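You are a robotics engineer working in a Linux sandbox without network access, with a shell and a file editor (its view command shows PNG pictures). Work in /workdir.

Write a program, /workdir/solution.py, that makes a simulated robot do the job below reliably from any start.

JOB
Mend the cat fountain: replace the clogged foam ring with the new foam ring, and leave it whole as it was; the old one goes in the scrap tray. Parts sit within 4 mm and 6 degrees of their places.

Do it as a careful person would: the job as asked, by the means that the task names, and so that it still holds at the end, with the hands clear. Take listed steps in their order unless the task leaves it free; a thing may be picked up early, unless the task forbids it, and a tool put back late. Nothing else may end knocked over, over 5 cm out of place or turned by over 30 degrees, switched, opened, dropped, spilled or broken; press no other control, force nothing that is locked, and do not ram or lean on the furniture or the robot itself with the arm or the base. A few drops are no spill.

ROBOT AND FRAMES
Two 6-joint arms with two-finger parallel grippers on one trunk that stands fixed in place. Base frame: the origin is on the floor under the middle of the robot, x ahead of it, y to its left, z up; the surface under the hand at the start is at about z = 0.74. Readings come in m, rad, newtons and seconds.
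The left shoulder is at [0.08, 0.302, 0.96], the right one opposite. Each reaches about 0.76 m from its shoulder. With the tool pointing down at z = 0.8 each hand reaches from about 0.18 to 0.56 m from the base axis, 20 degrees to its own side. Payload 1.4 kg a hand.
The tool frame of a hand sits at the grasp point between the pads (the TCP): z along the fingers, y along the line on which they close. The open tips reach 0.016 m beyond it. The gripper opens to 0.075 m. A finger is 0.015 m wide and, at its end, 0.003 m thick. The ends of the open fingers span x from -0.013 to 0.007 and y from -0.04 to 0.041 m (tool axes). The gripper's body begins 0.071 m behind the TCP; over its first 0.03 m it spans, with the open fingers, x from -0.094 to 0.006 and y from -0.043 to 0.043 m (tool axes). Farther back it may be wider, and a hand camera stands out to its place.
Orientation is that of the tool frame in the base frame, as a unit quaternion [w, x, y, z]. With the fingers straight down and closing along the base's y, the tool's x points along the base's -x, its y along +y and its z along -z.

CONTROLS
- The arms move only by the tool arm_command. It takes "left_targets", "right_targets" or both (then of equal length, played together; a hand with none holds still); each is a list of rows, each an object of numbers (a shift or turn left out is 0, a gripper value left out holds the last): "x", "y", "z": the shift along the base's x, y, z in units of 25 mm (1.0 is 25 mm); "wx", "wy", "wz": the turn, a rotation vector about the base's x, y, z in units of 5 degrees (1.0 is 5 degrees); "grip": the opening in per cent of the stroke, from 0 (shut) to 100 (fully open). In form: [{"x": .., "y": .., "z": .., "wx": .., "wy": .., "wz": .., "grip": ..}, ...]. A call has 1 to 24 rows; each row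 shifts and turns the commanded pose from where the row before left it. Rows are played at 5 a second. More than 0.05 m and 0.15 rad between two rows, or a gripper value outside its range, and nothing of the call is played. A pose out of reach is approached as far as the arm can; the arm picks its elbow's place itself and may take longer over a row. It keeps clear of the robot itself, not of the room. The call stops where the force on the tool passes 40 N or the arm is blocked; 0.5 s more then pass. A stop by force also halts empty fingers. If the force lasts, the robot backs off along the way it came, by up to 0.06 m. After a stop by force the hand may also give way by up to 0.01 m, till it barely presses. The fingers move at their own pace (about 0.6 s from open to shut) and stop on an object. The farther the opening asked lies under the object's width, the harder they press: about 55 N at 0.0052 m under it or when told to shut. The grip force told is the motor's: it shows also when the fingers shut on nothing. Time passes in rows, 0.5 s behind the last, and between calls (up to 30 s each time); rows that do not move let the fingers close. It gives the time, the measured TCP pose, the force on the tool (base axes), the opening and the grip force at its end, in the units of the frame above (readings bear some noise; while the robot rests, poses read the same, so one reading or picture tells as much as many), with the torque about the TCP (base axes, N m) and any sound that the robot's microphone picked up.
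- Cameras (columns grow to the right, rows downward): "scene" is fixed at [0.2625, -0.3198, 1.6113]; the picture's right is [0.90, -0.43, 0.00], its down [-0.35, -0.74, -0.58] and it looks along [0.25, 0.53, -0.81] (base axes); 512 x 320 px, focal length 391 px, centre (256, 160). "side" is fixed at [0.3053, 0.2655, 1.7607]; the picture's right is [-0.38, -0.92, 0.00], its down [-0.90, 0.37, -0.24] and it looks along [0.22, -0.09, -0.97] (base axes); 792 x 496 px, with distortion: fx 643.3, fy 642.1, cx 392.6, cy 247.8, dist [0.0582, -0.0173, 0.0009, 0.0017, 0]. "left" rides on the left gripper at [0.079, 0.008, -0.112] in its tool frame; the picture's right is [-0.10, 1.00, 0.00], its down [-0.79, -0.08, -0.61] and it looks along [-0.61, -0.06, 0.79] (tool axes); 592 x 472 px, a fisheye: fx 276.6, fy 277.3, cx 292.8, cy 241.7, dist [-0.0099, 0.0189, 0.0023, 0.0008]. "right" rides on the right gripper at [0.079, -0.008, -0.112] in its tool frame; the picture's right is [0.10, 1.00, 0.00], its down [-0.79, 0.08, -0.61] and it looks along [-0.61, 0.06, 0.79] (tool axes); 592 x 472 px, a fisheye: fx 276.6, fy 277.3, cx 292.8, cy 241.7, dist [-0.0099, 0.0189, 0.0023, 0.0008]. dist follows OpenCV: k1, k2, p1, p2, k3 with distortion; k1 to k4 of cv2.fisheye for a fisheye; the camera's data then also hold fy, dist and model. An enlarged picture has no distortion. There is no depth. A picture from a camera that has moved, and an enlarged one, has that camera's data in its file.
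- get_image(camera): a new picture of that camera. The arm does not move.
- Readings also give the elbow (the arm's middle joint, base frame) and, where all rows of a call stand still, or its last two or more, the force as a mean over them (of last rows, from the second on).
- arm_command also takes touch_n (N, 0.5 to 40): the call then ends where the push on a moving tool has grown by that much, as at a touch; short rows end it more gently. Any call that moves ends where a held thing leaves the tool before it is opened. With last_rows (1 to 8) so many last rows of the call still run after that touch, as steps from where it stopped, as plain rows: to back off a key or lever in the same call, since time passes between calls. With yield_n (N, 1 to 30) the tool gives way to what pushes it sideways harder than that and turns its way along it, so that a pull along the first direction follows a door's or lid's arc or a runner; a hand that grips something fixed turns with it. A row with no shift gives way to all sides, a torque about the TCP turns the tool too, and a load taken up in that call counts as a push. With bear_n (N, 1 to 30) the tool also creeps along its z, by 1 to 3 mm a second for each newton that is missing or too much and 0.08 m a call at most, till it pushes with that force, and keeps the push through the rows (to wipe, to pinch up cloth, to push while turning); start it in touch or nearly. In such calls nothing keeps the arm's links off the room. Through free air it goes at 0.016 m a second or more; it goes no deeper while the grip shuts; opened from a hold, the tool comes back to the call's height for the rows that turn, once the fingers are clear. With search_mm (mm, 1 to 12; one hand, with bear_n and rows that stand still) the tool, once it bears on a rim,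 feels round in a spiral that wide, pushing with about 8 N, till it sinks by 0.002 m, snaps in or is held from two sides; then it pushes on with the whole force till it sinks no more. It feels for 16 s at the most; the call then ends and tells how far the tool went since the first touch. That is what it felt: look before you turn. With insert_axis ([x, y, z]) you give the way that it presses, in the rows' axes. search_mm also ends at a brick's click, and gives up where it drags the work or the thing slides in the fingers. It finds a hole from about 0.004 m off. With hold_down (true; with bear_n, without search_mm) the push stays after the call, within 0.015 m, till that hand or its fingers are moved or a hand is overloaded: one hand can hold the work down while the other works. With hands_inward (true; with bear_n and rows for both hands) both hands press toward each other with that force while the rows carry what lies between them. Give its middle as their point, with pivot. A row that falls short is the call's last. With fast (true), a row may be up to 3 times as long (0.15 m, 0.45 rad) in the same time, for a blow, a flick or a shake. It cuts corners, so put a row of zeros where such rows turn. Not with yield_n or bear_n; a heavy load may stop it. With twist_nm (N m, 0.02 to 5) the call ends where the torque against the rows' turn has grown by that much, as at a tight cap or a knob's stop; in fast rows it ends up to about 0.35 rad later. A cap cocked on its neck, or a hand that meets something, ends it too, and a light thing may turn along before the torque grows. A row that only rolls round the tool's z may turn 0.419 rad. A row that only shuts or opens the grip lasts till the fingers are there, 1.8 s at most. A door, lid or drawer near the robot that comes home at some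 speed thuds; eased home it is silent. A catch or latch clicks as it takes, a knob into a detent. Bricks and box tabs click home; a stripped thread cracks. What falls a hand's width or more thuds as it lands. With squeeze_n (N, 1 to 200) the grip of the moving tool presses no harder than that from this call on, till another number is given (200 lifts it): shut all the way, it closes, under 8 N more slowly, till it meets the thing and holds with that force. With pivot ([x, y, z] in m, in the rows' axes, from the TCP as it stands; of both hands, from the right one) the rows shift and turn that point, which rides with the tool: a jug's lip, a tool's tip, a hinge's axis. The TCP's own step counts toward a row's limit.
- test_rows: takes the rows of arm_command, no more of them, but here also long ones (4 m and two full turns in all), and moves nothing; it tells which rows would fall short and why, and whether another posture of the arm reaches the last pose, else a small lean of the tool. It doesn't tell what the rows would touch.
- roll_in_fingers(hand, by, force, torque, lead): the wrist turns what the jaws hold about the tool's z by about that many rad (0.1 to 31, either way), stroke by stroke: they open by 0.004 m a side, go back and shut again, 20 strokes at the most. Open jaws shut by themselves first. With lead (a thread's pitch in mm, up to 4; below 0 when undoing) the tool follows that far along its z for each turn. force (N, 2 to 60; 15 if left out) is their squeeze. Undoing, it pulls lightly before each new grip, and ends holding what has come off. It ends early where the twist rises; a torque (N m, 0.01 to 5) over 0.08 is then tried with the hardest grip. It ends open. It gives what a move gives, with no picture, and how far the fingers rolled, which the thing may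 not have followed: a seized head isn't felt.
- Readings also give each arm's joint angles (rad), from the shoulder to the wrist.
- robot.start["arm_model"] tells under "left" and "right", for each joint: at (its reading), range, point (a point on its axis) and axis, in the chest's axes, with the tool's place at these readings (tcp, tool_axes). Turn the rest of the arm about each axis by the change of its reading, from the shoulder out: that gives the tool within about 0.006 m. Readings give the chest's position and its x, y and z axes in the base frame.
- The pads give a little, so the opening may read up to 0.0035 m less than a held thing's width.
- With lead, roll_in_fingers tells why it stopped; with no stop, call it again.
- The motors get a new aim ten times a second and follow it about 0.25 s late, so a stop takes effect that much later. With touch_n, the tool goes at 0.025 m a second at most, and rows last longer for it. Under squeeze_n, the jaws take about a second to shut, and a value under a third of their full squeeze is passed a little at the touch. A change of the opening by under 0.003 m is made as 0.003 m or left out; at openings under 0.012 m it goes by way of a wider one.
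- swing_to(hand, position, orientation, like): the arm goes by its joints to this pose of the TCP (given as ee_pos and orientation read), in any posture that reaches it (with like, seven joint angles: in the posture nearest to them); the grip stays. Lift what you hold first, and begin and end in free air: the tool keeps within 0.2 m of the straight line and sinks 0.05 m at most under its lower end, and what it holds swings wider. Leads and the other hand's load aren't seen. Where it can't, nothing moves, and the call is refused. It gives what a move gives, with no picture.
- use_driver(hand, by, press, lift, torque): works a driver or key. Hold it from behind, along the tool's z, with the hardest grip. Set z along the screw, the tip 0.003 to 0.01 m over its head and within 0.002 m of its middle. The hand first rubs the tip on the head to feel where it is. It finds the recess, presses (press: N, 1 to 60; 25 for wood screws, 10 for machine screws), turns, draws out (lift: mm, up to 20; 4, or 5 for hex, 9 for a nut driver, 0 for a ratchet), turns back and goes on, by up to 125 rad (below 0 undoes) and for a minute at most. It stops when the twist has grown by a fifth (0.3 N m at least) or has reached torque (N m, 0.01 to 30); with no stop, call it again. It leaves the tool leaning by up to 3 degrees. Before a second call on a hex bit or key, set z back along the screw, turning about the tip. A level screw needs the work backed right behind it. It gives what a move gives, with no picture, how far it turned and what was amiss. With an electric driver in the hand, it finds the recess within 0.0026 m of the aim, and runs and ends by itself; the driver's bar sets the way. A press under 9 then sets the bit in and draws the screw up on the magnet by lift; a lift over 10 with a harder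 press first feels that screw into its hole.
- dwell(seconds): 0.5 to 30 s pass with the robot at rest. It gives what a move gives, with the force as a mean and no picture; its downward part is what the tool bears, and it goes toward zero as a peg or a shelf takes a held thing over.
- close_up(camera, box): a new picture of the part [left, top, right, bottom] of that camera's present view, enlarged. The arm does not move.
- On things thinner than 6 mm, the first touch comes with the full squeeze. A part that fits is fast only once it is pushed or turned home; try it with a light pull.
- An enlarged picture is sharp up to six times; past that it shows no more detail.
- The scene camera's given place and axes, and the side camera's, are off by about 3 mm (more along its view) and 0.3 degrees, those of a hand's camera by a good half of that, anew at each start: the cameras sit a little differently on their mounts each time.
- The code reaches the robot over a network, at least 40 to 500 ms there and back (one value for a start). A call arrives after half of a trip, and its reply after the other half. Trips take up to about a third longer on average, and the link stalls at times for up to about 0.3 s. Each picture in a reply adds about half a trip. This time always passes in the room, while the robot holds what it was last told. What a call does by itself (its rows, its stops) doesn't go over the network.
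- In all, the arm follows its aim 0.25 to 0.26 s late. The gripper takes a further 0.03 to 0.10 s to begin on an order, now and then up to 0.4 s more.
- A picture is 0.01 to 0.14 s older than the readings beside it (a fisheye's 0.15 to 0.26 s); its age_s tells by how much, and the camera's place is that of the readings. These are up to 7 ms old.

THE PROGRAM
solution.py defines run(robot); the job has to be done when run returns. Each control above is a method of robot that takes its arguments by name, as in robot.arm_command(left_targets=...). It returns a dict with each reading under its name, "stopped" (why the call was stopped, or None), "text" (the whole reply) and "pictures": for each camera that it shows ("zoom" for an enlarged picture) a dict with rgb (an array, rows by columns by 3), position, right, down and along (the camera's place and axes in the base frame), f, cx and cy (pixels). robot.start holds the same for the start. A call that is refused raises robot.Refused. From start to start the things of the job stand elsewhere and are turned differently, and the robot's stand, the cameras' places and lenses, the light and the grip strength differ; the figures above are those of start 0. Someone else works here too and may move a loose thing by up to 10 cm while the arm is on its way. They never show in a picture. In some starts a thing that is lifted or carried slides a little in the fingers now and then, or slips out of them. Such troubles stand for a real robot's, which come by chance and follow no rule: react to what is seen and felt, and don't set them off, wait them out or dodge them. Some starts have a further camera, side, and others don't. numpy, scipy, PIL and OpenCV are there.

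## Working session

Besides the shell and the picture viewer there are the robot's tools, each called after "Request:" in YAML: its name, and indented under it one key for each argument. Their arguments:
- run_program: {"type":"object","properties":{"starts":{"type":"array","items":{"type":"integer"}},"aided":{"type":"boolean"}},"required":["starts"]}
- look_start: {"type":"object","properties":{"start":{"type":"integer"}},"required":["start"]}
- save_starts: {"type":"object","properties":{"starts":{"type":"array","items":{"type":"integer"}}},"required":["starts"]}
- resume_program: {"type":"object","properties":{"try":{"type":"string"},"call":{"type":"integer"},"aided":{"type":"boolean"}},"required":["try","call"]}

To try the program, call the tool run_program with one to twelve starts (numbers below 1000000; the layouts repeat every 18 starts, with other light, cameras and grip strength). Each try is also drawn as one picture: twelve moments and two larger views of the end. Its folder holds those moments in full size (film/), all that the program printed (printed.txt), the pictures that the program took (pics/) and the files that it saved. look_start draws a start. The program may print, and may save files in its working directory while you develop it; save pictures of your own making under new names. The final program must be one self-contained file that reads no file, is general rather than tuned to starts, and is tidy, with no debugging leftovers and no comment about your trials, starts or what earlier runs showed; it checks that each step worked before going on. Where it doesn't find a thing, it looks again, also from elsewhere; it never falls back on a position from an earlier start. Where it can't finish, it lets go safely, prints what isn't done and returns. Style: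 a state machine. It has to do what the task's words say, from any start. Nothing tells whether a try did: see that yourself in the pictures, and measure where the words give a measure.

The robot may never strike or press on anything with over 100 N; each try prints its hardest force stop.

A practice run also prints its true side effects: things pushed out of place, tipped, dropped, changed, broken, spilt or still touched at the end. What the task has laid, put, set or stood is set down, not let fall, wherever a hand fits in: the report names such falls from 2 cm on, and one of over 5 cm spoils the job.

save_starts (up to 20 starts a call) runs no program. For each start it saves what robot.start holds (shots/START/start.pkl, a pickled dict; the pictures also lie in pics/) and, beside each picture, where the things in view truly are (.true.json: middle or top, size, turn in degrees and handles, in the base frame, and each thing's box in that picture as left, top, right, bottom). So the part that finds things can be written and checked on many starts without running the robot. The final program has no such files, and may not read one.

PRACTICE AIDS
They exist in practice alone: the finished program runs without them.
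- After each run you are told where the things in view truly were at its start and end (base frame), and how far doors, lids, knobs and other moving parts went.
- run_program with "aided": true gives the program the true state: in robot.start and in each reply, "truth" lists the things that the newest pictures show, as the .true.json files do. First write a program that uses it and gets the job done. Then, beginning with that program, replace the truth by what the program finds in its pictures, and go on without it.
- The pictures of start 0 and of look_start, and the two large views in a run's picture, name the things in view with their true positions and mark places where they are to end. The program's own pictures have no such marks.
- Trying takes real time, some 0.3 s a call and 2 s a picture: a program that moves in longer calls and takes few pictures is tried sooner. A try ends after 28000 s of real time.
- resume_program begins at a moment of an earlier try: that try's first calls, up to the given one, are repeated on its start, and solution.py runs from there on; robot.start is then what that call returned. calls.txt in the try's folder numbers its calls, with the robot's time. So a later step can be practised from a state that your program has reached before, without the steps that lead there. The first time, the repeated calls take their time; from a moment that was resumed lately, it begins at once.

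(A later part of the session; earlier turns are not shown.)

```bash
cd /workdir && cat src/f_scene.py src/g_plan.py
```

```text
# ---------------------------------------------------------------- what is where

BENCH_HEIGHT = 0.74
CLEAR_FIT, FAINT_FIT = 0.42, 0.3


@dataclass
class Hold:
    arm: Arm
    part: Part
    grip: np.ndarray  # the part's pose in the tool frame

    @property
    def pose(self):
        return self.arm.pose @ self.grip

    def tool_for(self, pose):
        return pose @ inverse(self.grip)


def slack_for(reach):
    return reach * np.array([1, 1, 0.4, 2])


def hull(shape, pose):
    return carry(pose, np.vstack([circle(shape.radius, z, 12) for z in (0, shape.height)]))


class Scene:
    """What is known about the things of the job, and the ways to see them."""

    def __init__(self, arms):
        things = (FOUNTAIN, TRAY, OLD_RING, *MENDED)
        self.calibration = Calibration(arms, things, BENCH_HEIGHT)
        self.stack = list(AS_FOUND)  # the parts in the bowl, bottom first
        self.standing = []  # the things that stand on the bench
        self.lying = {}  # the poses of the parts that have toppled or lie on something
        self.missing = [FOUNTAIN, TRAY, NEW_RING]
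        self.scrapped = False
        self.yaw = dict.fromkeys(things, 0.0)
        self.hold = self.map = None

    @property
    def bench(self):
        return self.calibration.bench

    def place(self, thing):
        if thing in self.stack:
            return self.calibration.place(FOUNTAIN) + thing.seat * UP
        return self.calibration.place(thing)

    def pose(self, thing):
        return self.lying[thing] if thing in self.lying else upright(self.place(thing), self.yaw[thing])

    def shape(self, thing):
        if thing is FOUNTAIN:
            return stack((BOWL, 0), *((part.shape, part.seat) for part in self.stack))
        return thing.shape

    def cylinders(self, but=()):
        """The things on the bench, as (centre, radius, height)."""
        found = []
        for thing in self.standing:
            if thing is FOUNTAIN and thing not in but:
                found += [(self.place(thing), TOP.shape.radius, TOP.seat + 0.01),
                          (self.place(thing), DAISY.shape.radius, self.shape(thing).height + 0.003)]
            elif thing not in but:
                found.append((self.place(thing), thing.shape.radius, thing.shape.height))
        return found + [(carry(pose, part.shape.middle), part.shape.radius, part.shape.heights(pose)[1] - self.bench)
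                        for part, pose in self.lying.items() if part not in but]

    def near(self, place, radius):
        """The standing things that come within radius of a place."""
        return [thing for thing in self.standing if norm((self.place(thing) - place)[:2]) < thing.shape.radius + radius]

    def due(self, part, order=MENDED):
        """Whether a part is the next one for the fountain."""
        return (*self.stack, part) == order[:len(self.stack) + 1]

    def remove(self, thing):
        for things in (self.stack, self.standing, self.missing):
            if thing in things:
                things.remove(thing)
        self.lying.pop(thing, None)

    def put(self, thing, things):
        self.remove(thing)
        things.append(thing)

    def view_of(self, shot, thing):
        """A shot's view, with the other things as screens."""
        view = shot.view
        if self.hold and self.hold.part is not thing:
            view.screens.append(shape_screen(self.hold.part.shape, self.hold.pose, -0.002))
        if thing in self.stack:
            others = stack((BOWL, 0), *((part.shape, part.seat) for part in self.stack if part is not thing))
            view.screens.append(shape_screen(others, self.pose(FOUNTAIN), 3e-4))
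        elif thing is not FOUNTAIN and FOUNTAIN in self.standing:
            view.screens.append(shape_screen(self.shape(FOUNTAIN), self.pose(FOUNTAIN)))
        return view

    def measure(self, shot, thing, reach, least):
        """Fit a thing on the bench in a shot and learn from it. Gives its place as seen from there, or None."""
        fit = locate(self.view_of(shot, thing), self.shape(thing), self.pose(thing), reach, slack_for(reach))
        if fit.score < least:
            return None
        for spread in (None, 0.03):
            if spread:
                self.calibration.set_place(thing, fit.pose[:3, 3], spread)
            accepted, pose = self.calibration.update(shot, thing, fit)
            if accepted:
                self.note_yaw(thing, pose)
                return pose[:3, 3]
        return None

    def note_yaw(self, thing, pose):
        if thing.shape.rim:
            self.yaw[thing] += wrap(yaw_of(pose) - self.yaw[thing], thing.symmetry)

    def observe(self, arm, thing):
        """Look at a thing on the bench, ever more widely. Gives its place as seen from the hand."""
        for reach, least in ((0.012, CLEAR_FIT), (0.04, CLEAR_FIT), (0.04, FAINT_FIT)):
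            if least == CLEAR_FIT:
                shot = arm.close_up(hull(self.shape(thing), self.pose(thing)), reach)
            place = self.measure(shot, thing, reach, least)
            if place is not None:
                return place
        raise Missing(thing)

    def sight(self, arm, part):
        """Look at a part wherever it is. Gives its pose as seen from the hand."""
        if part in self.stack:
            return upright(self.observe(arm, FOUNTAIN) + part.seat * UP, self.yaw[part])
        if part in self.standing:
            return upright(self.observe(arm, part), self.yaw[part])
        last = self.lying[part]
        shot = arm.close_up(hull(part.shape, last), 0.015)
        fit = locate(self.view_of(shot, part), part.shape, last, 0.015, np.array([0.01, 0.01, 0.006, 0.15]))
        if fit.score < FAINT_FIT:
            raise Missing(part)
        spin = yaw_of(inverse(last) @ fit.pose)
        self.lying[part] = fit.pose @ frame(turn((wrap(spin, part.symmetry) - spin) * UP))
        return self.lying[part]

    def seated(self, arm, part):
        """Whether a part of the stack is seen to sit in its place."""
        shot = arm.close_up(hull(self.shape(FOUNTAIN), self.pose(FOUNTAIN)), 0.012)
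        fountain = self.measure(shot, FOUNTAIN, 0.012, FAINT_FIT)
        if fountain is None:
            return False
        seat = upright(fountain + part.seat * UP, self.yaw[part])
        fit = locate(self.view_of(shot, part), part.shape, seat, 0.006, np.array([0.005, 0.005, 0.004, 0.05]))
        if fit.score < FAINT_FIT:
            return False
        self.note_yaw(part, fit.pose)
        return norm((fit.pose - seat)[:3, 3]) < 0.004 and tilt_of(fit.pose) < 0.08

    def in_tray(self, arm, expected):
        """Whether the clogged ring is seen on the tray's floor."""
        shot = arm.close_up(hull(TRAY.shape, self.pose(TRAY)), 0.012)
        self.measure(shot, TRAY, 0.012, FAINT_FIT)
        fit = locate(shot.view, RING_SHAPE, upright(expected[:3, 3]), 0.025, np.array([0.02, 0.02, 0.004, 0.05]))
        return fit.score > FAINT_FIT and self.within_tray(fit.pose)

    def look_in_hand(self):
        """Measure how the held part sits in the fingers."""
        hold = self.hold
        if abs(hold.arm.opening - hold.part.width) > 0.008:
            raise Missing(hold.part)
        for reach, least in ((0.01, CLEAR_FIT), (0.02, FAINT_FIT)):
            shot = hold.arm.close_up(hull(hold.part.shape, hold.pose), reach + 0.002)
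            closing = hold.grip[1, :3]
            dent = max(1 - (shot.opening + 0.001) / (2 * hold.part.shape.radius), 0) * hold.part.soft
            oval = frame(np.eye(3) - dent * np.outer(closing, closing))
            fit = locate(shot.view, hold.part.shape, hold.pose @ oval, reach, reach * np.array([0.5, 0.5, 0.5, 10]))
            grip = inverse(hold.arm.pose) @ fit.pose @ np.linalg.inv(oval)
            if fit.score > least and norm(carry(grip, hold.part.hold * UP) - hold.part.pads) < 0.015:
                hold.grip = grip
                return
        raise Missing(hold.part)

    def find(self, thing, shots, fixed):
        """Search wide pictures for a thing that stands on the bench."""
        shape = self.shape(thing)
        views = [shot.view for shot in shots] + fixed
        height = TOP.seat if thing is FOUNTAIN else shape.height / 2
        for place, fits in sightings(views, shape, thing.colour, self.bench, height):
            if self.near(place, 0) or self.map and cell_value(self.map.gap, place) == 0:
                continue
            surest = max(fits, key=lambda number: (number >= len(shots), fits[number].score))
            self.calibration.set_place(thing, fits[surest].pose[:3, 3], 0.01 if surest >= len(shots) else 0.04)
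            self.note_yaw(thing, fits[surest].pose)
            for shot in shots:
                self.measure(shot, thing, 0.04, FAINT_FIT)
            self.put(thing, self.standing)
            return True
        return False

    def likely_places(self, part, views):
        """Where to look for a lost part, as (place, reach, depth): at new patches of its colour and on things."""
        shape, last, match = part.shape, self.place(part), 0
        for view in map(copy, views):
            view.screens = view.screens + [shape_screen(self.shape(thing), self.pose(thing), -0.006)
                                           for thing in self.standing]
            match += patch_map(view, part.colour, shape.radius, self.bench, shape.height / 2) / len(views)
        match *= (self.map.room > 0.015) / (1 + (lengths(CELLS - last[:2]) / 0.3) ** 2)
        for centre, radius, _ in self.cylinders():
            match[disc(centre, radius)] = 0
        places = [(place, 0.03, 0.015)
                  for place in peaks_of(np.float32(match), shape.radius, self.bench, max(0.04, 0.4 * match.max()))]
        for bed in sorted(self.near(last, 0.12), key=lambda thing: norm(self.place(thing) - last)):
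            found = self.place(bed) + bed.shape.middle, bed.shape.radius, bed.shape.height / 2
            places.insert(0 if bed in self.near(last, 0) else len(places), found)
        return places

    def view_for(self, arm, part, place, reach):
        """A close view of a place where a lost part may lie."""
        shot = arm.close_up(place + circle(reach + part.shape.radius, part.shape.height / 2, 12), 0.005)
        if FOUNTAIN in self.near(place, reach):
            self.measure(shot, FOUNTAIN, 0.012, CLEAR_FIT)
        return self.view_of(shot, part)

    def hunt(self, view, part, place, reach, depth):
        """Credible fits of a part that may lie any way round near a place."""
        spacing = np.radians(15)
        propped = np.arange(spacing, max(*part.rests, 1.1), spacing) if self.near(place, part.shape.radius) else ()
        guesses = [part.shape.resting(rotation, place) for rotation in tilts((*part.rests, *propped), spacing)]
        return [fit for fit in hunt(view, part.shape, guesses, reach, depth)
                if fit.score > FAINT_FIT and fit.points > 60 and self.borne(part, fit.pose)]

    def borne(self, part, pose):
        """Whether a part can lie in this pose: on the bare bench, or on or against a thing of the job."""
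        middle, gap = carry(pose, part.shape.middle), part.shape.heights(pose)[0] - self.bench
        beds = self.near(middle, part.shape.radius)
        steady = beds or min(abs(tilt_of(pose) - tilt) for tilt in part.rests) < 0.22
        return (steady and -0.012 < gap < max((self.shape(bed).height for bed in beds), default=0) + 0.012
                and cell_value(self.map.room, middle) > 0)

    def found_at(self, part, pose):
        """Note where a lost part has turned up."""
        if part.shape is RING_SHAPE and pose[:3, 2] @ [-0.3, 0, 1] < 0:
            pose = pose @ about(part.shape.middle, turn([np.pi, 0, 0]))
        place, level = pose[:3, 3], tilt_of(pose) < 0.12
        under = self.near(carry(pose, part.shape.middle), 0)
        self.calibration.set_place(part, place, 0.01)
        self.yaw[part] += wrap(yaw_of(pose) - self.yaw[part], part.symmetry) * bool(part.shape.rim)
        self.remove(part)
        if (level and norm(place - self.place(FOUNTAIN) - part.seat * UP) < 0.006
                and (self.due(part) or self.due(part, AS_FOUND))):
            self.stack.append(part)
        elif part is OLD_RING and self.within_tray(pose):
            self.scrapped = True
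        elif level and not under and abs(place[2] - self.bench) < 0.012:
            self.standing.append(part)
        else:
            self.lying[part] = pose

    def within_tray(self, pose):
        """Whether a ring in this pose lies on the tray's floor."""
        middle = carry(inverse(self.pose(TRAY)) @ pose, RING_SHAPE.middle)
        return (np.all(abs(middle[:2]) < TRAY_SIZE / 2 - RING_SHAPE.radius + 0.003)
                and RING_SHAPE.heights(pose)[0] < self.bench + TRAY_FLOOR + 0.008)


# ---------------------------------------------------------------- planning

LEANS = np.radians([20, 12, 28, 35, 42, 49])
SWINGS = np.radians([0, 15, -15, 30, -30, 50, -50, 70, -70, 90, -90])
LEAST_LEAN = np.radians(-25)
HOVER = 0.04  # of the TCP over a thing's top
SPARE, LEAST_SPARE = 0.02, 0.002  # the reach that is kept in hand
TRUNK = ((0.155, 0.845), (0.11, 1.0))  # the robot's own steps: how far ahead they end, and their heights


def grasp_of(part, heading, lean):
    """The tool's pose in a part's own frame, for gripping it."""
    axes = attitude(heading, lean)
    return frame(axes, part.hold * UP - axes @ part.pads)


def stretched(tool):
    return angle_between(tool[:3, 2], -UP) > max(LEANS) - 0.05


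def askew(grasp):
    """The tilt that a part keeps if it is gripped like this and turned upright as far as the hand can."""
    return lean_of(grasp) - np.clip(lean_of(grasp), LEAST_LEAN, max(LEANS) + 0.02)


def rise_at(part, base):
    """How far a part is lifted to come free of what it stands in or on."""
    return TUBE_TOP + 0.02 - part.seat if base is FOUNTAIN else 0.05


@dataclass
class Route:
    """How a part is gripped and where it is put: in the fountain, in the tray or (base None) on the bench."""
    arm: Arm
    grasp: np.ndarray
    goal: np.ndarray
    base: Thing = None


class Planner:
    """Chooses hand poses, paths and parking spots that are within reach and clear of everything."""

    def __init__(self, scene, left, right):
        self.scene, self.left, self.right = scene, left, right
        self.bad_spots = []

    def clearance(self, tool, but=(), load=None):
        """The gap (m) that the hand, and the part it carries, leave to the robot and the things."""
        scene = self.scene
        centres, radii = carry(tool, HAND_BALLS[:, :3]), HAND_BALLS[:, 3]
        gaps = [(centres[:, 2] - scene.bench - radii)[radii > 0.018]]
        if load:
            rim = carry(tool @ load.grip, circle(load.part.shape.radius, 0, 12))
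            centres, radii = np.vstack([centres, rim, rim.mean(0)]), np.r_[radii, np.zeros(13)]
        things = [(lengths((centres - c)[:, :2]) - r, h) for c, r, h in scene.cylinders(but)]
        if scene.map:
            things.append((cell_value(scene.map.gap, centres), UNKNOWN_HEIGHT))
        things += [(centres[:, 0] - front, top - scene.bench) for front, top in TRUNK]
        for aside, height in things:
            gaps.append(np.hypot(aside.clip(0), (centres[:, 2] - scene.bench - height).clip(0)) - radii)
        return min(gap.min() for gap in gaps)

    def path(self, start, goal):
        """Waypoints that lead to the goal over everything in the way."""
        for level in min(start[2, 3], goal[2, 3]) + np.arange(0, 0.2, 0.015):
            first, last = (shifted(pose, max(level - pose[2, 3], 0) * UP) for pose in (start, goal))
            shift, spin = difference(first, last)
            between = (frame(turn(t * spin) @ first[:3, :3], first[:3, 3] + t * shift) for t in np.linspace(0, 1, 20))
            if all(self.clearance(pose, load=self.scene.hold) > 0.025 for pose in between):
                break
        return first, last, goal

    def nearest_arm(self, place):
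        return min((self.left, self.right), key=lambda arm: norm(place - arm.shoulder))

    def workable(self, arm, tool, but, rise):
        """Whether the hand has room at a pose and can come down to it from rise (m) above."""
        spare = LEAST_SPARE if stretched(tool) and arm is self.nearest_arm(tool[:3, 3]) else SPARE
        return (self.clearance(tool, but) > 0.008 and arm.reaches(tool, spare)
                and arm.reaches(shifted(tool, rise * UP), spare * 0.6))

    def placing(self, arm, part, grasp, place, base=None, but=()):
        """A pose in which a part that is gripped like this can stand at a place, or None."""
        for heading in arm.heading_to(place) + SWINGS:
            rotation = turn(heading * UP) @ turn([0, askew(grasp), 0]) @ turn(-heading_of(grasp) * UP)
            pose = part.shape.resting(rotation, place)
            if self.workable(arm, pose @ grasp, (part, base, *but), rise_at(part, base)):
                return pose
        return None

    def ending(self, arm, part, grasp, but=()):
        """A route that takes a part straight to its end, or None."""
        if abs(askew(grasp)) > 0.1 or part is not OLD_RING and arm is not self.left:
            return None
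        if part is OLD_RING:
            base, place = TRAY, self.tray_spot(arm, stretched(grasp))
        else:
            base, place = FOUNTAIN, self.scene.place(FOUNTAIN) + part.seat * UP
        goal = self.placing(arm, part, grasp, place, base, but)
        return None if goal is None else Route(arm, grasp, goal, base)

    def tray_spot(self, arm, far):
        """Where the ring is to stand in the tray: in the middle, or at the near side if the tray is far."""
        tray = self.scene.pose(TRAY)
        way = tray[:3, :3].T @ ahead(arm.heading_to(tray[:3, 3]))
        short = np.min((TRAY_SIZE / 2 - RING_SHAPE.radius - 0.011) / (abs(way[:2]) + 1e-6))
        return carry(tray, TRAY_FLOOR * UP - far * short * way)

    def grasps(self, part):
        """Ways to grip a part where it is, as (arm, grasp); the hubs' flats lie between the daisy's petals."""
        pose, base = self.scene.pose(part), FOUNTAIN if part in self.scene.stack else None
        for lean in LEANS:
            for arm in (self.left,) if base else (self.left, self.right):
                radial = arm.heading_to(pose[:3, 3]) - self.scene.yaw[part]
                flats = sorted(wrap(EIGHTH / 2 - radial, EIGHTH) + EIGHTH * np.arange(-1, 2), key=abs)
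                for swing in (*flats[:2] * (part.shape is not RING_SHAPE), *SWINGS):
                    grasp = grasp_of(part, radial + swing, lean)
                    if self.workable(arm, pose @ grasp, (part, base), rise_at(part, base)):
                        yield arm, grasp
                        break

    def rescues(self, part):
        """Ways to grip a lying part across a level diameter, as (arm, grasp); first those that right it best."""
        scene, pose = self.scene, self.scene.pose(part)
        but = (part, *scene.near(carry(pose, part.shape.middle), part.shape.radius))
        leans = np.radians(np.arange(-180, 180, 10) if part.shape.radius < FULL_OPENING / 2 else np.arange(-20, 41, 10))
        grasps = [grasp_of(part, heading, lean) for heading in np.radians(np.arange(0, 360, 10)) for lean in leans]
        grasps = [grasp for grasp in grasps if abs((pose @ grasp)[2, 1]) < 0.2 and -(pose @ grasp)[2, 2] > 0.64
                  and abs(askew(grasp)) < max(tilt_of(pose) - 0.6, 0.01) and self.fits_in(pose @ grasp)]
        grasps.sort(key=lambda g: 5 * abs(askew(g)) + abs(lean_of(g) - 0.35) + 3 * abs((pose @ g)[2, 1])
                    + abs(lean_of(pose @ g) - 0.35) / 2)
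        found = ((arm, grasp) for grasp in grasps for arm in (self.left, self.right)
                 if self.workable(arm, pose @ grasp, but, 0.05))
        return islice(found, 8)

    def fits_in(self, tool):
        """Whether the hand is clear of the fountain's walls, also inside the bowl."""
        balls = carry(tool, HAND_BALLS[:, :3]) - self.scene.place(FOUNTAIN)
        off = lengths(balls[:, :2])
        return all(np.all(np.hypot(np.maximum(off - outer, inner - off).clip(0), (balls[:, 2] - top).clip(0))
                          > HAND_BALLS[:, 3] - 0.002) for inner, outer, _, top in self.scene.shape(FOUNTAIN).solids)

    def viewpoints(self, place, swing):
        """Up to two arms and poses for a close look at a place: from in front, and from aside."""
        for swings, nearest in (((0,), 0), ((swing, -swing, swing / 2, -swing / 2), 0.04)):
            choices = ((arm, arm.heading_to(place) + each, back) for back in np.arange(nearest, 0.3, 0.04)
                       for arm in (self.left, self.right) for each in swings)
            for arm, heading, back in choices:
                pose = frame(attitude(heading, 0.2 + 2 * back), place + 0.13 * UP - back * ahead(heading))
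                if self.clearance(pose) > 0.02 and arm.reaches(pose, LEAST_SPARE):
                    yield arm, pose
                    break

    def route(self, part, park, grasps):
        """A route with one of these grasps: to the part's end, or to a spot if it must wait or can't get there."""
        spare = []
        for arm, grasp in grasps:
            route = None if park else self.ending(arm, part, grasp)
            if route:
                return route
            spare.append((arm, grasp))
            if park:
                break
        for arm, grasp in chain(spare, grasps):
            route = self.parking(arm, part, grasp)
            if route:
                return route
        raise Trouble(f'no way was found to move the {part.name}')

    def spots(self, part, taken, elbow_room):
        """Free places for a part, the handiest first; elbow_room (m) is how much more room is worth having."""
        scene = self.scene
        room = scene.map.room - 0.01
        for centre, radius, _ in scene.cylinders([part]) + taken + [(spot, 0, 0) for spot in self.bad_spots]:
            room = np.minimum(room, lengths(CELLS - centre[:2]) - radius - 0.015)
        spare = room - max(part.shape.radius, 0.04)
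        goal = scene.place(TRAY if part is OLD_RING else FOUNTAIN)[:2]
        reach = np.min([lengths(CELLS - arm.shoulder[:2]) for arm in (self.left, self.right)], axis=0)
        cost = lengths(CELLS - goal) + abs(reach - 0.42) - 4 * spare.clip(None, elbow_room)
        cost[(spare < 0) | (reach > 0.62)] = np.inf
        for _ in range(40):
            cell = np.unravel_index(cost.argmin(), cost.shape)
            if np.isinf(cost[cell]):
                return
            yield np.r_[CELLS[cell], scene.bench]
            cost[disc(CELLS[cell], 0.03)] = np.inf

    def parking(self, arm, part, grasp):
        """A route to a spot from which a part can go on to its end later; room is left for larger parts."""
        gone = MENDED if part is OLD_RING else ()

        @cache
        def can_end(hand, each, lean):
            return bool(self.ending(hand, each, grasp_of(each, 0, lean), gone))

        def goes_on(each, place):
            return any(can_end(hand, each, lean)
                       and self.placing(hand, each, grasp_of(each, 0, lean), place, but=gone) is not None
                       for lean in LEANS for hand in (self.left, self.right))

        taken = []
        for each in (*(other for other in (TOP, FILTER) if other in self.scene.stack and other is not part), part):
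            goals = (self.placing(arm, each, grasp, place)
                     for place in self.spots(each, taken, 0.06 if askew(grasp) else 0.025))
            goal = next((goal for goal in goals if goal is not None and goes_on(each, goal[:3, 3])), None)
            if goal is None:
                return None
            taken.append((goal[:3, 3], max(each.shape.radius, 0.04), each.shape.height))
        return Route(arm, grasp, goal)

    def fitting_yaw(self, hold, home):
        """The yaw to give a held part in the fountain: the one it had, or one that looks the same."""
        arm, part = hold.arm, hold.part
        place = self.scene.place(FOUNTAIN) + part.seat * UP
        radial = yaw_of(hold.pose) + wrap(arm.heading_to(place) - heading_of(arm.pose))
        home = radial if home is None else radial + wrap(home - radial)
        alike = sorted(home + part.symmetry * np.arange(-18, 19), key=lambda yaw: abs(yaw - radial))
        for yaw in [home] * (abs(home - radial) < 1) + alike[:9]:
            if self.workable(arm, hold.tool_for(upright(place, yaw)), [FOUNTAIN], rise_at(part, FOUNTAIN)):
                return yaw
        raise Trouble(f'the {part.name} cannot be brought over the fountain')

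    def pressing_lean(self):
        """The least lean at which the hand reaches the daisy's top."""
        top = self.scene.place(FOUNTAIN) + 0.14 * UP
        heading = self.left.heading_to(top)
        return next((lean for lean in sorted(LEANS) if self.left.reaches(frame(attitude(heading, lean), top), 0.004)),
                    max(LEANS))

    def prying_axes(self):
        """The hand's heading and axes for spreading its fingers between the top and the daisy."""
        place = self.scene.place(FOUNTAIN)
        for heading in self.left.heading_to(place) + np.radians([0, 20, -20, 40, -40, 60, -60, 80, -80]):
            for roll in (1, -1):
                axes = attitude(heading, np.radians(66)) @ turn(roll * np.pi / 2 * UP)
                poses = [frame(axes, place - back * ahead(heading) + up * UP) for back, up in ((0.04, 0.09), (0.1, 0.115))]
                if all(self.workable(self.left, pose, [FOUNTAIN], 0.04) for pose in poses):
                    return heading, axes
        raise Trouble('the hand finds no room beside the daisy')
```

```bash
cd /workdir && cat src/h_job.py; cat dev/probe.py dev/drop.py dev/edit.py
```

```text
# ---------------------------------------------------------------- the job

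MISHAPS, STEPS = 15, 150  # after so many troubles, or states, the job is given up
LOOKOUT_HEIGHT = 0.26
LOOKOUTS = (('left', 0.27, (60, 25, -10, -45)), ('right', 0.27, (-45, -10, 25, 55)), ('left', 0.38, (-30, 5, 40, 75)))


class State(Enum):
    SURVEY = 'survey'
    LOOSEN = 'loosen'
    TAKE = 'take'
    PARK = 'park'
    SCRAP = 'scrap'
    FIT = 'fit'
    PRESS = 'press'
    CHECK = 'check'
    RECOVER = 'recover'
    SEARCH = 'search'
    GIVE_UP = 'give_up'
    DONE = 'done'


class Job:
    """The state machine. Each state's method checks its own result and gives the next state."""

    def __init__(self, robot):
        self.link = Link(robot)
        self.left, self.right = Arm(self.link, 'left'), Arm(self.link, 'right')
        self.scene = Scene([self.left, self.right])
        self.planner = Planner(self.scene, self.left, self.right)
        self.busy = self.right  # the arm that is out over the bench
        self.latched = True  # whether the daisy's push fit holds
        self.home_yaw, self.troubles, self.route = {}, [], None

    def run(self):
        state, steps = State.SURVEY, 0
        while state is not State.DONE:
            steps += 1
            if len(self.troubles) >= MISHAPS or steps > STEPS:
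                state = State.GIVE_UP
            try:
                state = getattr(self, state.value)()
            except Trouble as trouble:
                self.troubles.append(trouble)
                state = State.RECOVER

    def next_part(self):
        """The part to move next, if any."""
        scene, stack = self.scene, self.scene.stack
        if scene.lying:
            return next(iter(scene.lying))
        if tuple(stack) != MENDED[:len(stack)]:
            return stack[-1]
        if len(stack) < len(MENDED):
            return MENDED[len(stack)]
        return None if scene.scrapped else OLD_RING

    def next_state(self):
        scene, part = self.scene, self.next_part()
        if scene.missing:
            return State.SEARCH if scene.map else State.SURVEY
        if scene.hold:
            return {FOUNTAIN: State.FIT, TRAY: State.SCRAP, None: State.PARK}[self.route.base]
        if tuple(scene.stack) == MENDED and not self.latched:
            return State.PRESS
        if part is None:
            return State.CHECK
        return State.LOOSEN if part is DAISY and self.latched else State.TAKE

    def plan(self, part, grasps):
        self.route = self.planner.route(part, part is not OLD_RING and not self.scene.due(part), grasps)

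    # ---- motions that several states share

    def travel(self, arm, goal):
        if self.busy not in (None, arm):
            self.withdraw()
        self.busy = arm
        arm.move(*self.planner.path(arm.pose, goal))

    def withdraw(self):
        arm = self.busy
        if arm:
            rest = frame(attitude(0, 0.5), [0.22, np.sign(arm.shoulder[1]) * 0.36, self.scene.bench + LOOKOUT_HEIGHT])
            arm.move(*self.planner.path(arm.pose, rest))
            self.busy = None

    def hover(self, arm, thing, axes, above=HOVER):
        """Bring the hand over a thing on the bench and look at it."""
        top = self.scene.place(thing) + self.scene.shape(thing).height * UP
        self.travel(arm, frame(axes, top + above * UP))
        return self.scene.observe(arm, thing)

    def hover_over_fountain(self, above):
        heading = self.left.heading_to(self.scene.place(FOUNTAIN))
        return self.hover(self.left, FOUNTAIN, attitude(heading, np.radians(25)), above)

    def rise_over(self, arm, height):
        """Lift the TCP to the hovering height over a thing that is so high."""
        arm.lift(self.scene.bench + height + HOVER - arm.pose[2, 3], 0.02)

    def release(self, opening=FULL_OPENING):
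        hold = self.scene.hold
        hold.arm.grip(opening)
        self.scene.hold = None
        self.scene.yaw[hold.part] = yaw_of(hold.pose)
        self.scene.calibration.set_place(hold.part, hold.pose[:3, 3], 0.01)
        self.scene.put(hold.part, self.scene.missing)

    def set_down(self, goal):
        """Stand the held part in a pose, from just above it."""
        hold = self.scene.hold
        hold.arm.settle(hold.tool_for(shifted(goal, 0.04 * UP)), 0.003, 4)
        if hold.arm.lower(hold.tool_for(shifted(goal, -0.005 * UP)), 0.007, play=0.004) > 0.012:
            raise Trouble(f'something is in the way of the {hold.part.name}')

    def tip_over(self, arm, pose):
        """Let a part that stands on its rim swivel in a light grip towards its foot."""
        arm.grip(0, squeeze_n=3)
        arm.move(shifted(arm.pose, -0.016 * ahead(bearing(pose[:3, 2])) - 0.012 * UP), step=0.005)

    def look_round(self, rows):
        """Take wide pictures from one row of lookouts after another; gives all shots and fixed views so far."""
        scene = self.scene
        shots, fixed = [self.left.shoot(), self.right.shoot()], []
        for side, reach, headings in rows:
            arm = scene.hold.arm if scene.hold else getattr(self, side)
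            for number, heading in enumerate(np.radians(headings)):
                place = np.r_[arm.shoulder[:2], scene.bench + LOOKOUT_HEIGHT] + reach * ahead(heading)
                self.travel(arm, frame(attitude(heading, reach - 0.17), place))
                shots.append(arm.shoot())
                if number in (0, len(headings) - 1):
                    fixed += [View(self.link.call('get_image', camera=name)['pictures'][name])
                              for name in ('scene', 'side') if name in self.link.robot.start['pictures']]
            yield shots, fixed

    def track_down(self, part, shots, fixed):
        """Look closely at the places where a lost part may lie. Gives whether it was found."""
        scene, best = self.scene, Fit(None)
        for place, reach, depth in scene.likely_places(part, [shot.view for shot in shots] + fixed):
            views, fits = [], []
            for arm, pose in self.planner.viewpoints(place, 0.9 * (-1) ** len(self.troubles)):
                self.travel(arm, pose)
                views.append(scene.view_for(arm, part, place, reach))
                fits += scene.hunt(views[-1], part, place, reach, depth)[:4]
                if not fits and depth < 0.02:
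                    break
            best = max([best] + [confirmed(views, part.shape, fit.pose) for fit in fits], key=lambda fit: fit.score)
            if best.score > CLEAR_FIT:
                break
        if best.score > FAINT_FIT:
            scene.found_at(part, best.pose)
        return part not in scene.missing

    # ---- the states

    def survey(self):
        scene = self.scene
        for shots, fixed in self.look_round(LOOKOUTS):
            if all([scene.find(thing, shots, fixed) for thing in list(scene.missing)]):
                scene.map = BenchMap([shot.view for shot in shots] + fixed, scene.bench, scene.cylinders())
                return self.next_state()
        raise Missing(scene.missing[0])

    def loosen(self):
        """Pop the daisy's push fit by spreading the fingers under it, as a pull would lift the whole fountain."""
        scene, arm = self.scene, self.left
        for above in (0.09, 0.05):
            self.hover_over_fountain(above)
        if not self.home_yaw:
            scene.seated(arm, DAISY)
            self.home_yaw = dict.fromkeys((FILTER, TOP, DAISY), scene.yaw[DAISY])
            scene.yaw.update(self.home_yaw)
        heading, axes = self.planner.prying_axes()
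        forward = ahead(heading)
        arm.move(frame(axes, scene.place(FOUNTAIN) - 0.08 * forward + 0.15 * UP))
        arm.grip(0, squeeze_n=200)
        arm.settle(frame(axes, scene.place(FOUNTAIN) - 0.075 * forward + 0.105 * UP), 0.002)
        tips = scene.observe(arm, FOUNTAIN) - 0.0245 * forward + DAISY.seat * UP
        self.link.sounds = ''
        try:
            arm.settle(frame(axes, tips - axes @ FINGERTIP), 0.001)
            for opening in (0.02, 0.026, 0.029, 0.032, 0.035, 0.038, 0.041):
                arm.grip(opening)
                if 'pop' in self.link.sounds:
                    break
        finally:
            arm.grip(0)
            self.latched = 'pop' not in self.link.sounds
            back = shifted(arm.pose, -0.06 * axes[:, 2])
            arm.move(back, shifted(back, 0.04 * UP))
        if self.latched:
            raise Trouble('the daisy did not come loose')
        return self.next_state()

    def take(self):
        scene, part = self.scene, self.next_part()
        seated, lying = part in scene.stack, part in scene.lying
        self.plan(part, self.planner.rescues(part) if lying else self.planner.grasps(part))
        arm, grasp = self.route.arm, self.route.grasp
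        arm.grip(FULL_OPENING)
        tool = scene.pose(part) @ grasp
        top = max(part.shape.heights(scene.pose(part))[1],
                  *(scene.bench + scene.shape(thing).height for thing in scene.near(tool[:3, 3], 0)), 0)
        self.travel(arm, shifted(tool, (top + HOVER - tool[2, 3]) * UP))
        if seated and part is DAISY:
            scene.seated(arm, DAISY)
        arm.settle(shifted(scene.sight(arm, part) @ grasp, (0.035 if lying else 0.025) * UP), 0.002)
        pose = scene.sight(arm, part)
        if arm.lower(pose @ grasp, 0.01) > (0.009 if lying else 0.003):
            raise Trouble(f'the fingers did not get down to the {part.name}')
        arm.settle(shifted(pose @ grasp, max(arm.pose[2, 3] - (pose @ grasp)[2, 3], 0) * lying * UP), 0.0015, 3)
        if part.soft and not seated:
            arm.grip(part.width, squeeze_n=200)
        else:
            arm.grip(0, squeeze_n=part.squeeze)
        if abs(arm.opening - part.width) > 0.005:
            raise Trouble(f'the fingers did not close on the {part.name}')
        scene.hold = Hold(arm, part, inverse(arm.pose) @ pose)
        scene.remove(part)
        free = scene.bench + (TUBE_TOP + 0.018 if FOUNTAIN in scene.near(pose[:3, 3], part.shape.radius) else 0)
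        arm.lift(max(free - part.shape.heights(pose)[0], 0.025))
        scene.look_in_hand()
        return self.next_state()

    def park(self):
        scene, goal = self.scene, self.route.goal
        arm, part = scene.hold.arm, scene.hold.part
        self.travel(arm, scene.hold.tool_for(shifted(goal, 0.04 * UP)))
        scene.look_in_hand()
        try:
            self.set_down(goal)
        except Trouble:
            self.planner.bad_spots.append(goal[:3, 3])
            raise
        if tilt_of(goal) > 1.2:
            self.tip_over(arm, goal)
        self.release()
        self.rise_over(arm, part.shape.heights(goal)[1] - scene.bench)
        if tilt_of(goal) < 0.1:
            scene.observe(arm, part)
            scene.put(part, scene.standing)
        return self.next_state()

    def scrap(self):
        scene, arm, grasp = self.scene, self.route.arm, self.route.grasp
        self.travel(arm, shifted(self.route.goal @ grasp, 0.05 * UP))
        offset = scene.observe(arm, TRAY) - scene.place(TRAY)
        route = self.planner.ending(arm, OLD_RING, grasp)
        if route is None:
            raise Trouble('the scrap tray is out of reach')
        scene.look_in_hand()
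        goal = RING_SHAPE.resting((route.goal @ grasp @ scene.hold.grip)[:3, :3], route.goal[:3, 3] + offset)
        self.set_down(goal)
        self.release(0.067)
        self.rise_over(arm, RING_SHAPE.height + TRAY_FLOOR)
        if not scene.in_tray(arm, goal):
            raise Missing(OLD_RING)
        scene.remove(OLD_RING)
        scene.scrapped = True
        return self.next_state()

    def fit(self):
        scene, hold = self.scene, self.scene.hold
        arm, part = hold.arm, hold.part
        yaw = self.planner.fitting_yaw(hold, self.home_yaw.get(part))

        def tool_at(height):
            return hold.tool_for(upright(place + height * UP, yaw))

        place = scene.place(FOUNTAIN)
        self.travel(arm, tool_at(TUBE_TOP + 0.02))
        for offset in [np.zeros(3)] * 2 + list(circle(0.0018, 0, 6)):
            for _ in range(4):
                scene.look_in_hand()
                place = scene.observe(arm, FOUNTAIN) + offset
                shift, spin = difference(arm.pose, tool_at(part.entry + 0.005))
                if norm(shift[:2]) < part.play / 2 and abs(shift[2]) < 0.004 and norm(spin) < 0.015:
                    break
                arm.settle(tool_at(part.entry + 0.005), part.play / 2, 5)
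            if arm.lower(tool_at(part.entry - 0.008), 0.004, firmness=1.6) < 0.003:
                break
            arm.lift(0.006)
        else:
            raise Trouble(f'the {part.name} does not go on')
        place = np.r_[hold.pose[:2, 3], place[2]]
        if arm.lower(tool_at(part.seat - 0.002), 0.008) > 0.008:
            raise Trouble(f'the {part.name} sticks on its way down')
        self.release()
        self.rise_over(arm, max(TUBE_TOP, part.seat + part.shape.height))
        scene.put(part, scene.stack)
        if not scene.seated(arm, part):
            raise Missing(part)
        return self.next_state()

    def press(self):
        """Push the daisy home with a fingertip on each side of its spout."""
        scene, arm = self.scene, self.left
        axes = attitude(arm.heading_to(scene.place(FOUNTAIN)), self.planner.pressing_lean())
        arm.grip(0.026)
        place = self.hover(arm, FOUNTAIN, axes)
        arm.settle(frame(axes, place + 0.128 * UP - axes @ FINGERTIP), 0.0015)
        place = scene.observe(arm, FOUNTAIN)
        arm.lower(frame(axes, place + 0.1115 * UP - axes @ FINGERTIP), 0.006)
        joints, self.link.sounds = arm.joints, ''
        with suppress(Trouble):  # a stop ends the push by itself
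            for force in range(0, 40, 2):
                poses = [arm.bent(joints, -newtons * UP) for newtons in (force, force + 1, force + 2)]
                arm.play([difference(a, b) for a, b in zip(poses, poses[1:])])
                if 'snap' in self.link.sounds:
                    break
            arm.play(rows_between(poses[-1], arm.chain(joints)[0], 0.012))
        self.latched = 'snap' in self.link.sounds
        self.rise_over(arm, scene.shape(FOUNTAIN).height + 0.015)
        if not self.latched:
            raise Trouble('the daisy did not snap home')
        return self.next_state()

    def check(self):
        self.left.grip(FULL_OPENING)
        self.hover_over_fountain(0.06)
        for part in (TOP, DAISY):
            if not self.scene.seated(self.left, part):
                raise Trouble(f'the {part.name} does not sit right')
        self.withdraw()
        print('The fountain is mended and the clogged ring is in the scrap tray.')
        return State.DONE

    def recover(self):
        """Get the hand up and free, and find out whether it still holds its part."""
        scene, arm, trouble = self.scene, self.busy, self.troubles[-1]
        if isinstance(trouble, Missing):
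            scene.put(trouble.thing, scene.missing)
        for part in list(scene.lying):
            scene.put(part, scene.missing)
        if arm is None:
            return self.next_state()
        if scene.hold and scene.hold.part in scene.missing:
            scene.calibration.set_place(scene.hold.part, scene.hold.pose[:3, 3], 0.1)
            scene.hold = None
        if not scene.hold and arm.opening > 0.004 and arm.reading('gripper_force') > 2:
            arm.grip(FULL_OPENING)
        if scene.hold and abs(arm.opening - scene.hold.part.width) > 0.008:
            raise Missing(scene.hold.part)
        if isinstance(trouble, Stuck):
            self.let_go()
        self.rise_over(arm, TUBE_TOP + 0.01)
        if scene.hold:
            scene.look_in_hand()
        else:
            arm.grip(FULL_OPENING)
        return State.SEARCH if scene.map else State.SURVEY

    def search(self):
        """Find what is missing, first from above its last place, and plan anew for a part that is held."""
        scene = self.scene
        for thing in sorted(scene.missing, key=lambda thing: isinstance(thing, Part)):
            arm = scene.hold.arm if scene.hold else self.busy or self.left
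            way = (scene.place(thing) - arm.shoulder)[:2]
            nearby = arm.side, np.clip(norm(way) - 0.08, 0.22, 0.36), np.degrees(bearing(way)) + np.array([-15, 15])
            look = self.track_down if isinstance(thing, Part) else scene.find
            if not any(look(thing, shots, fixed) for shots, fixed in self.look_round((nearby, *LOOKOUTS))):
                self.troubles.append(Missing(thing))
                return State.GIVE_UP
        if scene.hold:
            self.plan(scene.hold.part, iter([(scene.hold.arm, inverse(scene.hold.grip))]))
        return self.next_state()

    def give_up(self):
        """Set down what is held, clear the hand and tell what is left."""
        scene = self.scene
        for step in (self.put_aside, self.put_aside, self.let_go, self.withdraw):
            with suppress(Trouble):
                step()
        left = [f'fit the {part.name}' for part in MENDED if part not in scene.stack or OLD_RING in scene.stack]
        left += ['press the daisy home'] * (not self.latched) + ['scrap the clogged ring'] * (not scene.scrapped)
        left += [f'set down the {scene.hold.part.name}'] if scene.hold else []
        reason = self.troubles[-1] if self.troubles else 'it took too many steps'
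        print(f'Given up, because {reason}. Not done: {", ".join(left) or "the last check"}.')
        return State.DONE

    def put_aside(self):
        hold = self.scene.hold
        self.route = hold and self.planner.parking(hold.arm, hold.part, inverse(hold.grip))
        if self.route:
            self.park()

    def let_go(self):
        """Lower a held part onto whatever is under it, open the fingers and lift the hand."""
        scene, arm = self.scene, self.busy
        if scene.hold:
            height = scene.hold.part.shape.heights(scene.hold.pose)[0] - scene.bench
            arm.lower(shifted(arm.pose, -height * UP), 0.008, play=0.01)
            self.release()
        if arm:
            arm.grip(FULL_OPENING)
            self.rise_over(arm, TUBE_TOP + 0.01)


def run(robot):
    Job(robot).run()
# ---- probe (development only)
import pickle, time, traceback
np.set_printoptions(precision=4,suppress=True,linewidth=200)
LOG=[]; _J=[]; _N=[0]
def _note(*a):
    line=' '.join(str(x) for x in a); LOG.append(dict(kind='note',text=line,n=_N[0])); return line
_call=Link.call
def _logged(self,name,**kw):
    try: r=_call(self,name,**kw)
    except Exception as e:
        print(_note('REFUSED',name,repr(e)[:200])); raise
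    _N[0]+=1
    e=dict(kind='call',n=_N[0],name=name,args=kw,r={k:v for k,v in r.items() if k!='pictures'})
    if _J: e['pose']={a.side:a.pose for a in (_J[0].left,_J[0].right)}
    pics=r.get('pictures') or {}
    e['pics']={k:dict(p,rgb=cv2.imencode('.png',np.ascontiguousarray(p['rgb']))[1]) for k,p in pics.items()}
    LOG.append(e)
    heard=[l for l in r['text'].splitlines() if l.startswith('heard')]
    if r['stopped'] or heard: _note('  #%d'%_N[0],r['stopped'] or '',*heard)
    return r
Link.call=_logged
_locate=locate
def locate(view,shape,expected,reach,slack):
    fit=_locate(view,shape,expected,reach,slack)
    LOG.append(dict(kind='fit',n=_N[0],lens=view.lens,cam=view.pose,shape=dict(radius=shape.radius,circles=shape.circles,walls=shape.walls,solids=shape.solids),expected=expected,reach=reach,slack=slack,pose=fit.pose,score=fit.score,points=fit.points,px=outline(view,shape,fit.pose)[1] if fit.points else np.zeros((0,2))))
    return fit
_hunt=hunt
def hunt(view,shape,guesses,reach,depth):
    global locate
    keep=locate; locate=_locate
    try: fits=_hunt(view,shape,guesses,reach,depth)
    finally: locate=keep
    fit=fits[0] if fits else Fit(guesses[0])
    LOG.append(dict(kind='fit',hunt=(guesses,depth),n=_N[0],lens=view.lens,cam=view.pose,shape=dict(radius=shape.radius),expected=guesses[0],reach=reach,pose=fit.pose,score=fit.score,points=fit.points,px=outline(view,shape,fit.pose)[1] if fit.points else np.zeros((0,2))))
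    _note('  hunt #%d %.2f n%d at'%(_N[0],fit.score,fit.points),carry(fit.pose,shape.middle).round(3),'tilt %.0f'%np.degrees(tilt_of(fit.pose)),[round(f.score,2) for f in fits[1:4]])
    return fits
_found=Scene.found_at
def _found_at(self,part,pose):
    _found(self,part,pose); _note('  FOUND #%d'%_N[0],part.name,carry(pose,part.shape.middle).round(3),'tilt %.0f'%np.degrees(tilt_of(pose)),'lying' if part in self.lying else 'stack' if part in self.stack else '', 'conf',[round(x,2) for x in sorted(_C)[::-1][:5]]); _C.clear()
Scene.found_at=_found_at
_confirmed=confirmed; _C=[]
def confirmed(views,shape,pose):
    global locate
    keep=locate; locate=_locate
    try: fit=_confirmed(views,shape,pose)
    finally: locate=keep
    _C.append(fit.score); return fit
def _wrap_state(name):
    f=getattr(Job,name)
    def g(self):
        sc=self.scene; part=sc.hold.part if sc.hold else self.next_part()
        t=time.process_time(); n=_N[0]; _note('STATE',name,getattr(part,'name',''))
        try: return f(self)
        except Trouble as e:
            t_=_note('#%d'%_N[0],name,getattr(part,'name',''),'TROUBLE',str(e).replace('stopped in row','')[:60])
            if len(self.troubles)<8 and "inject" not in t_ and name!="recover": print(t_)
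            raise
        finally:
            r=self.route
            _note('%s %s #%d-%d t%.0f cpu%.1f'%(name,getattr(part,'name',''),n,_N[0],self.link.readings['clock'],time.process_time()-t),
                  '%s l%.0f %s'%(r.arm.side,np.degrees(lean_of(r.grasp)),r.goal[:2,3]) if name=='take' and r else '')
    setattr(Job,name,g)
for _s in State:
    if _s is not State.DONE: _wrap_state(_s.value)
def run(robot):
    try:
        job=Job(robot); _J.append(job); job.run()
    except Exception: print(traceback.format_exc()[-900:])
    finally:
        if _J:
            sc=job.scene; LOG.append(dict(kind='end',n=_N[0],state=sc.calibration.state,map=None if not sc.map else (sc.map.room,sc.map.gap),yaw={k.name:v for k,v in sc.yaw.items()}))
        LOG.append(dict(kind='start',n=0,start={k:v for k,v in robot.start.items()}))
        pickle.dump(LOG,open('log.pkl','wb'))
# ---- fault injection (development only): lets go of the held part on its way
MISHAPS=30
DROPS={'daisy':1,'top':1,'filter':1,'clogged ring':1,'new ring':1}
_rng=np.random.default_rng(int(time.time()*1e3)%2**31); _travel=Job.travel
def _dropping(self,arm,goal):
    hold=self.scene.hold
    if hold and DROPS.get(hold.part.name,0)>0 and not self.scene.missing and abs(askew(self.route.grasp))<.01 and (_rng.random()<.5 or self.route.base):
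        DROPS[hold.part.name]-=1; self.busy=arm
        poses=[arm.read_pose,*map(arm.to_read,self.planner.path(arm.pose,goal))]
        rows=[r for a,b in zip(poses,poses[1:]) for r in rows_between(a,b,.03)]
        k=int(_rng.integers(1,min(len(rows),22)+1)); P=poses[0]
        for s,w in rows[:k]: P=shifted(P,s)
        rows=[dict(zip(('x','y','z','wx','wy','wz'),map(float,np.r_[s/.025,np.degrees(w)/5]))) for s,w in (rows+[(np.zeros(3),np.zeros(3))])[:k+2]]
        rows[k-1]['grip']=float(min(100,(arm.opening+.012)/.075*100))
        self.link.call('arm_command',**{arm.side+'_targets':rows}); arm.grip(0)
        _note('DROP #%d'%_N[0],hold.part.name,(P[:3,3]-self.scene.place(FOUNTAIN)).round(3))
        raise Trouble('injected drop')
    _travel(self,arm,goal)
Job.travel=_dropping
def sub(p,*pairs):
    p='/workdir/'+p; s=open(p).read()
    for a,b in pairs:
        assert s.count(a)==1,(p,a,s.count(a)); s=s.replace(a,b)
    open(p,'w').write(s)
def between(p,a,b,new):
    p='/workdir/'+p; s=open(p).read(); i=s.index(a); j=s.index(b,i) if b else len(s)
    open(p,'w').write(s[:i]+new+s[j:])
```

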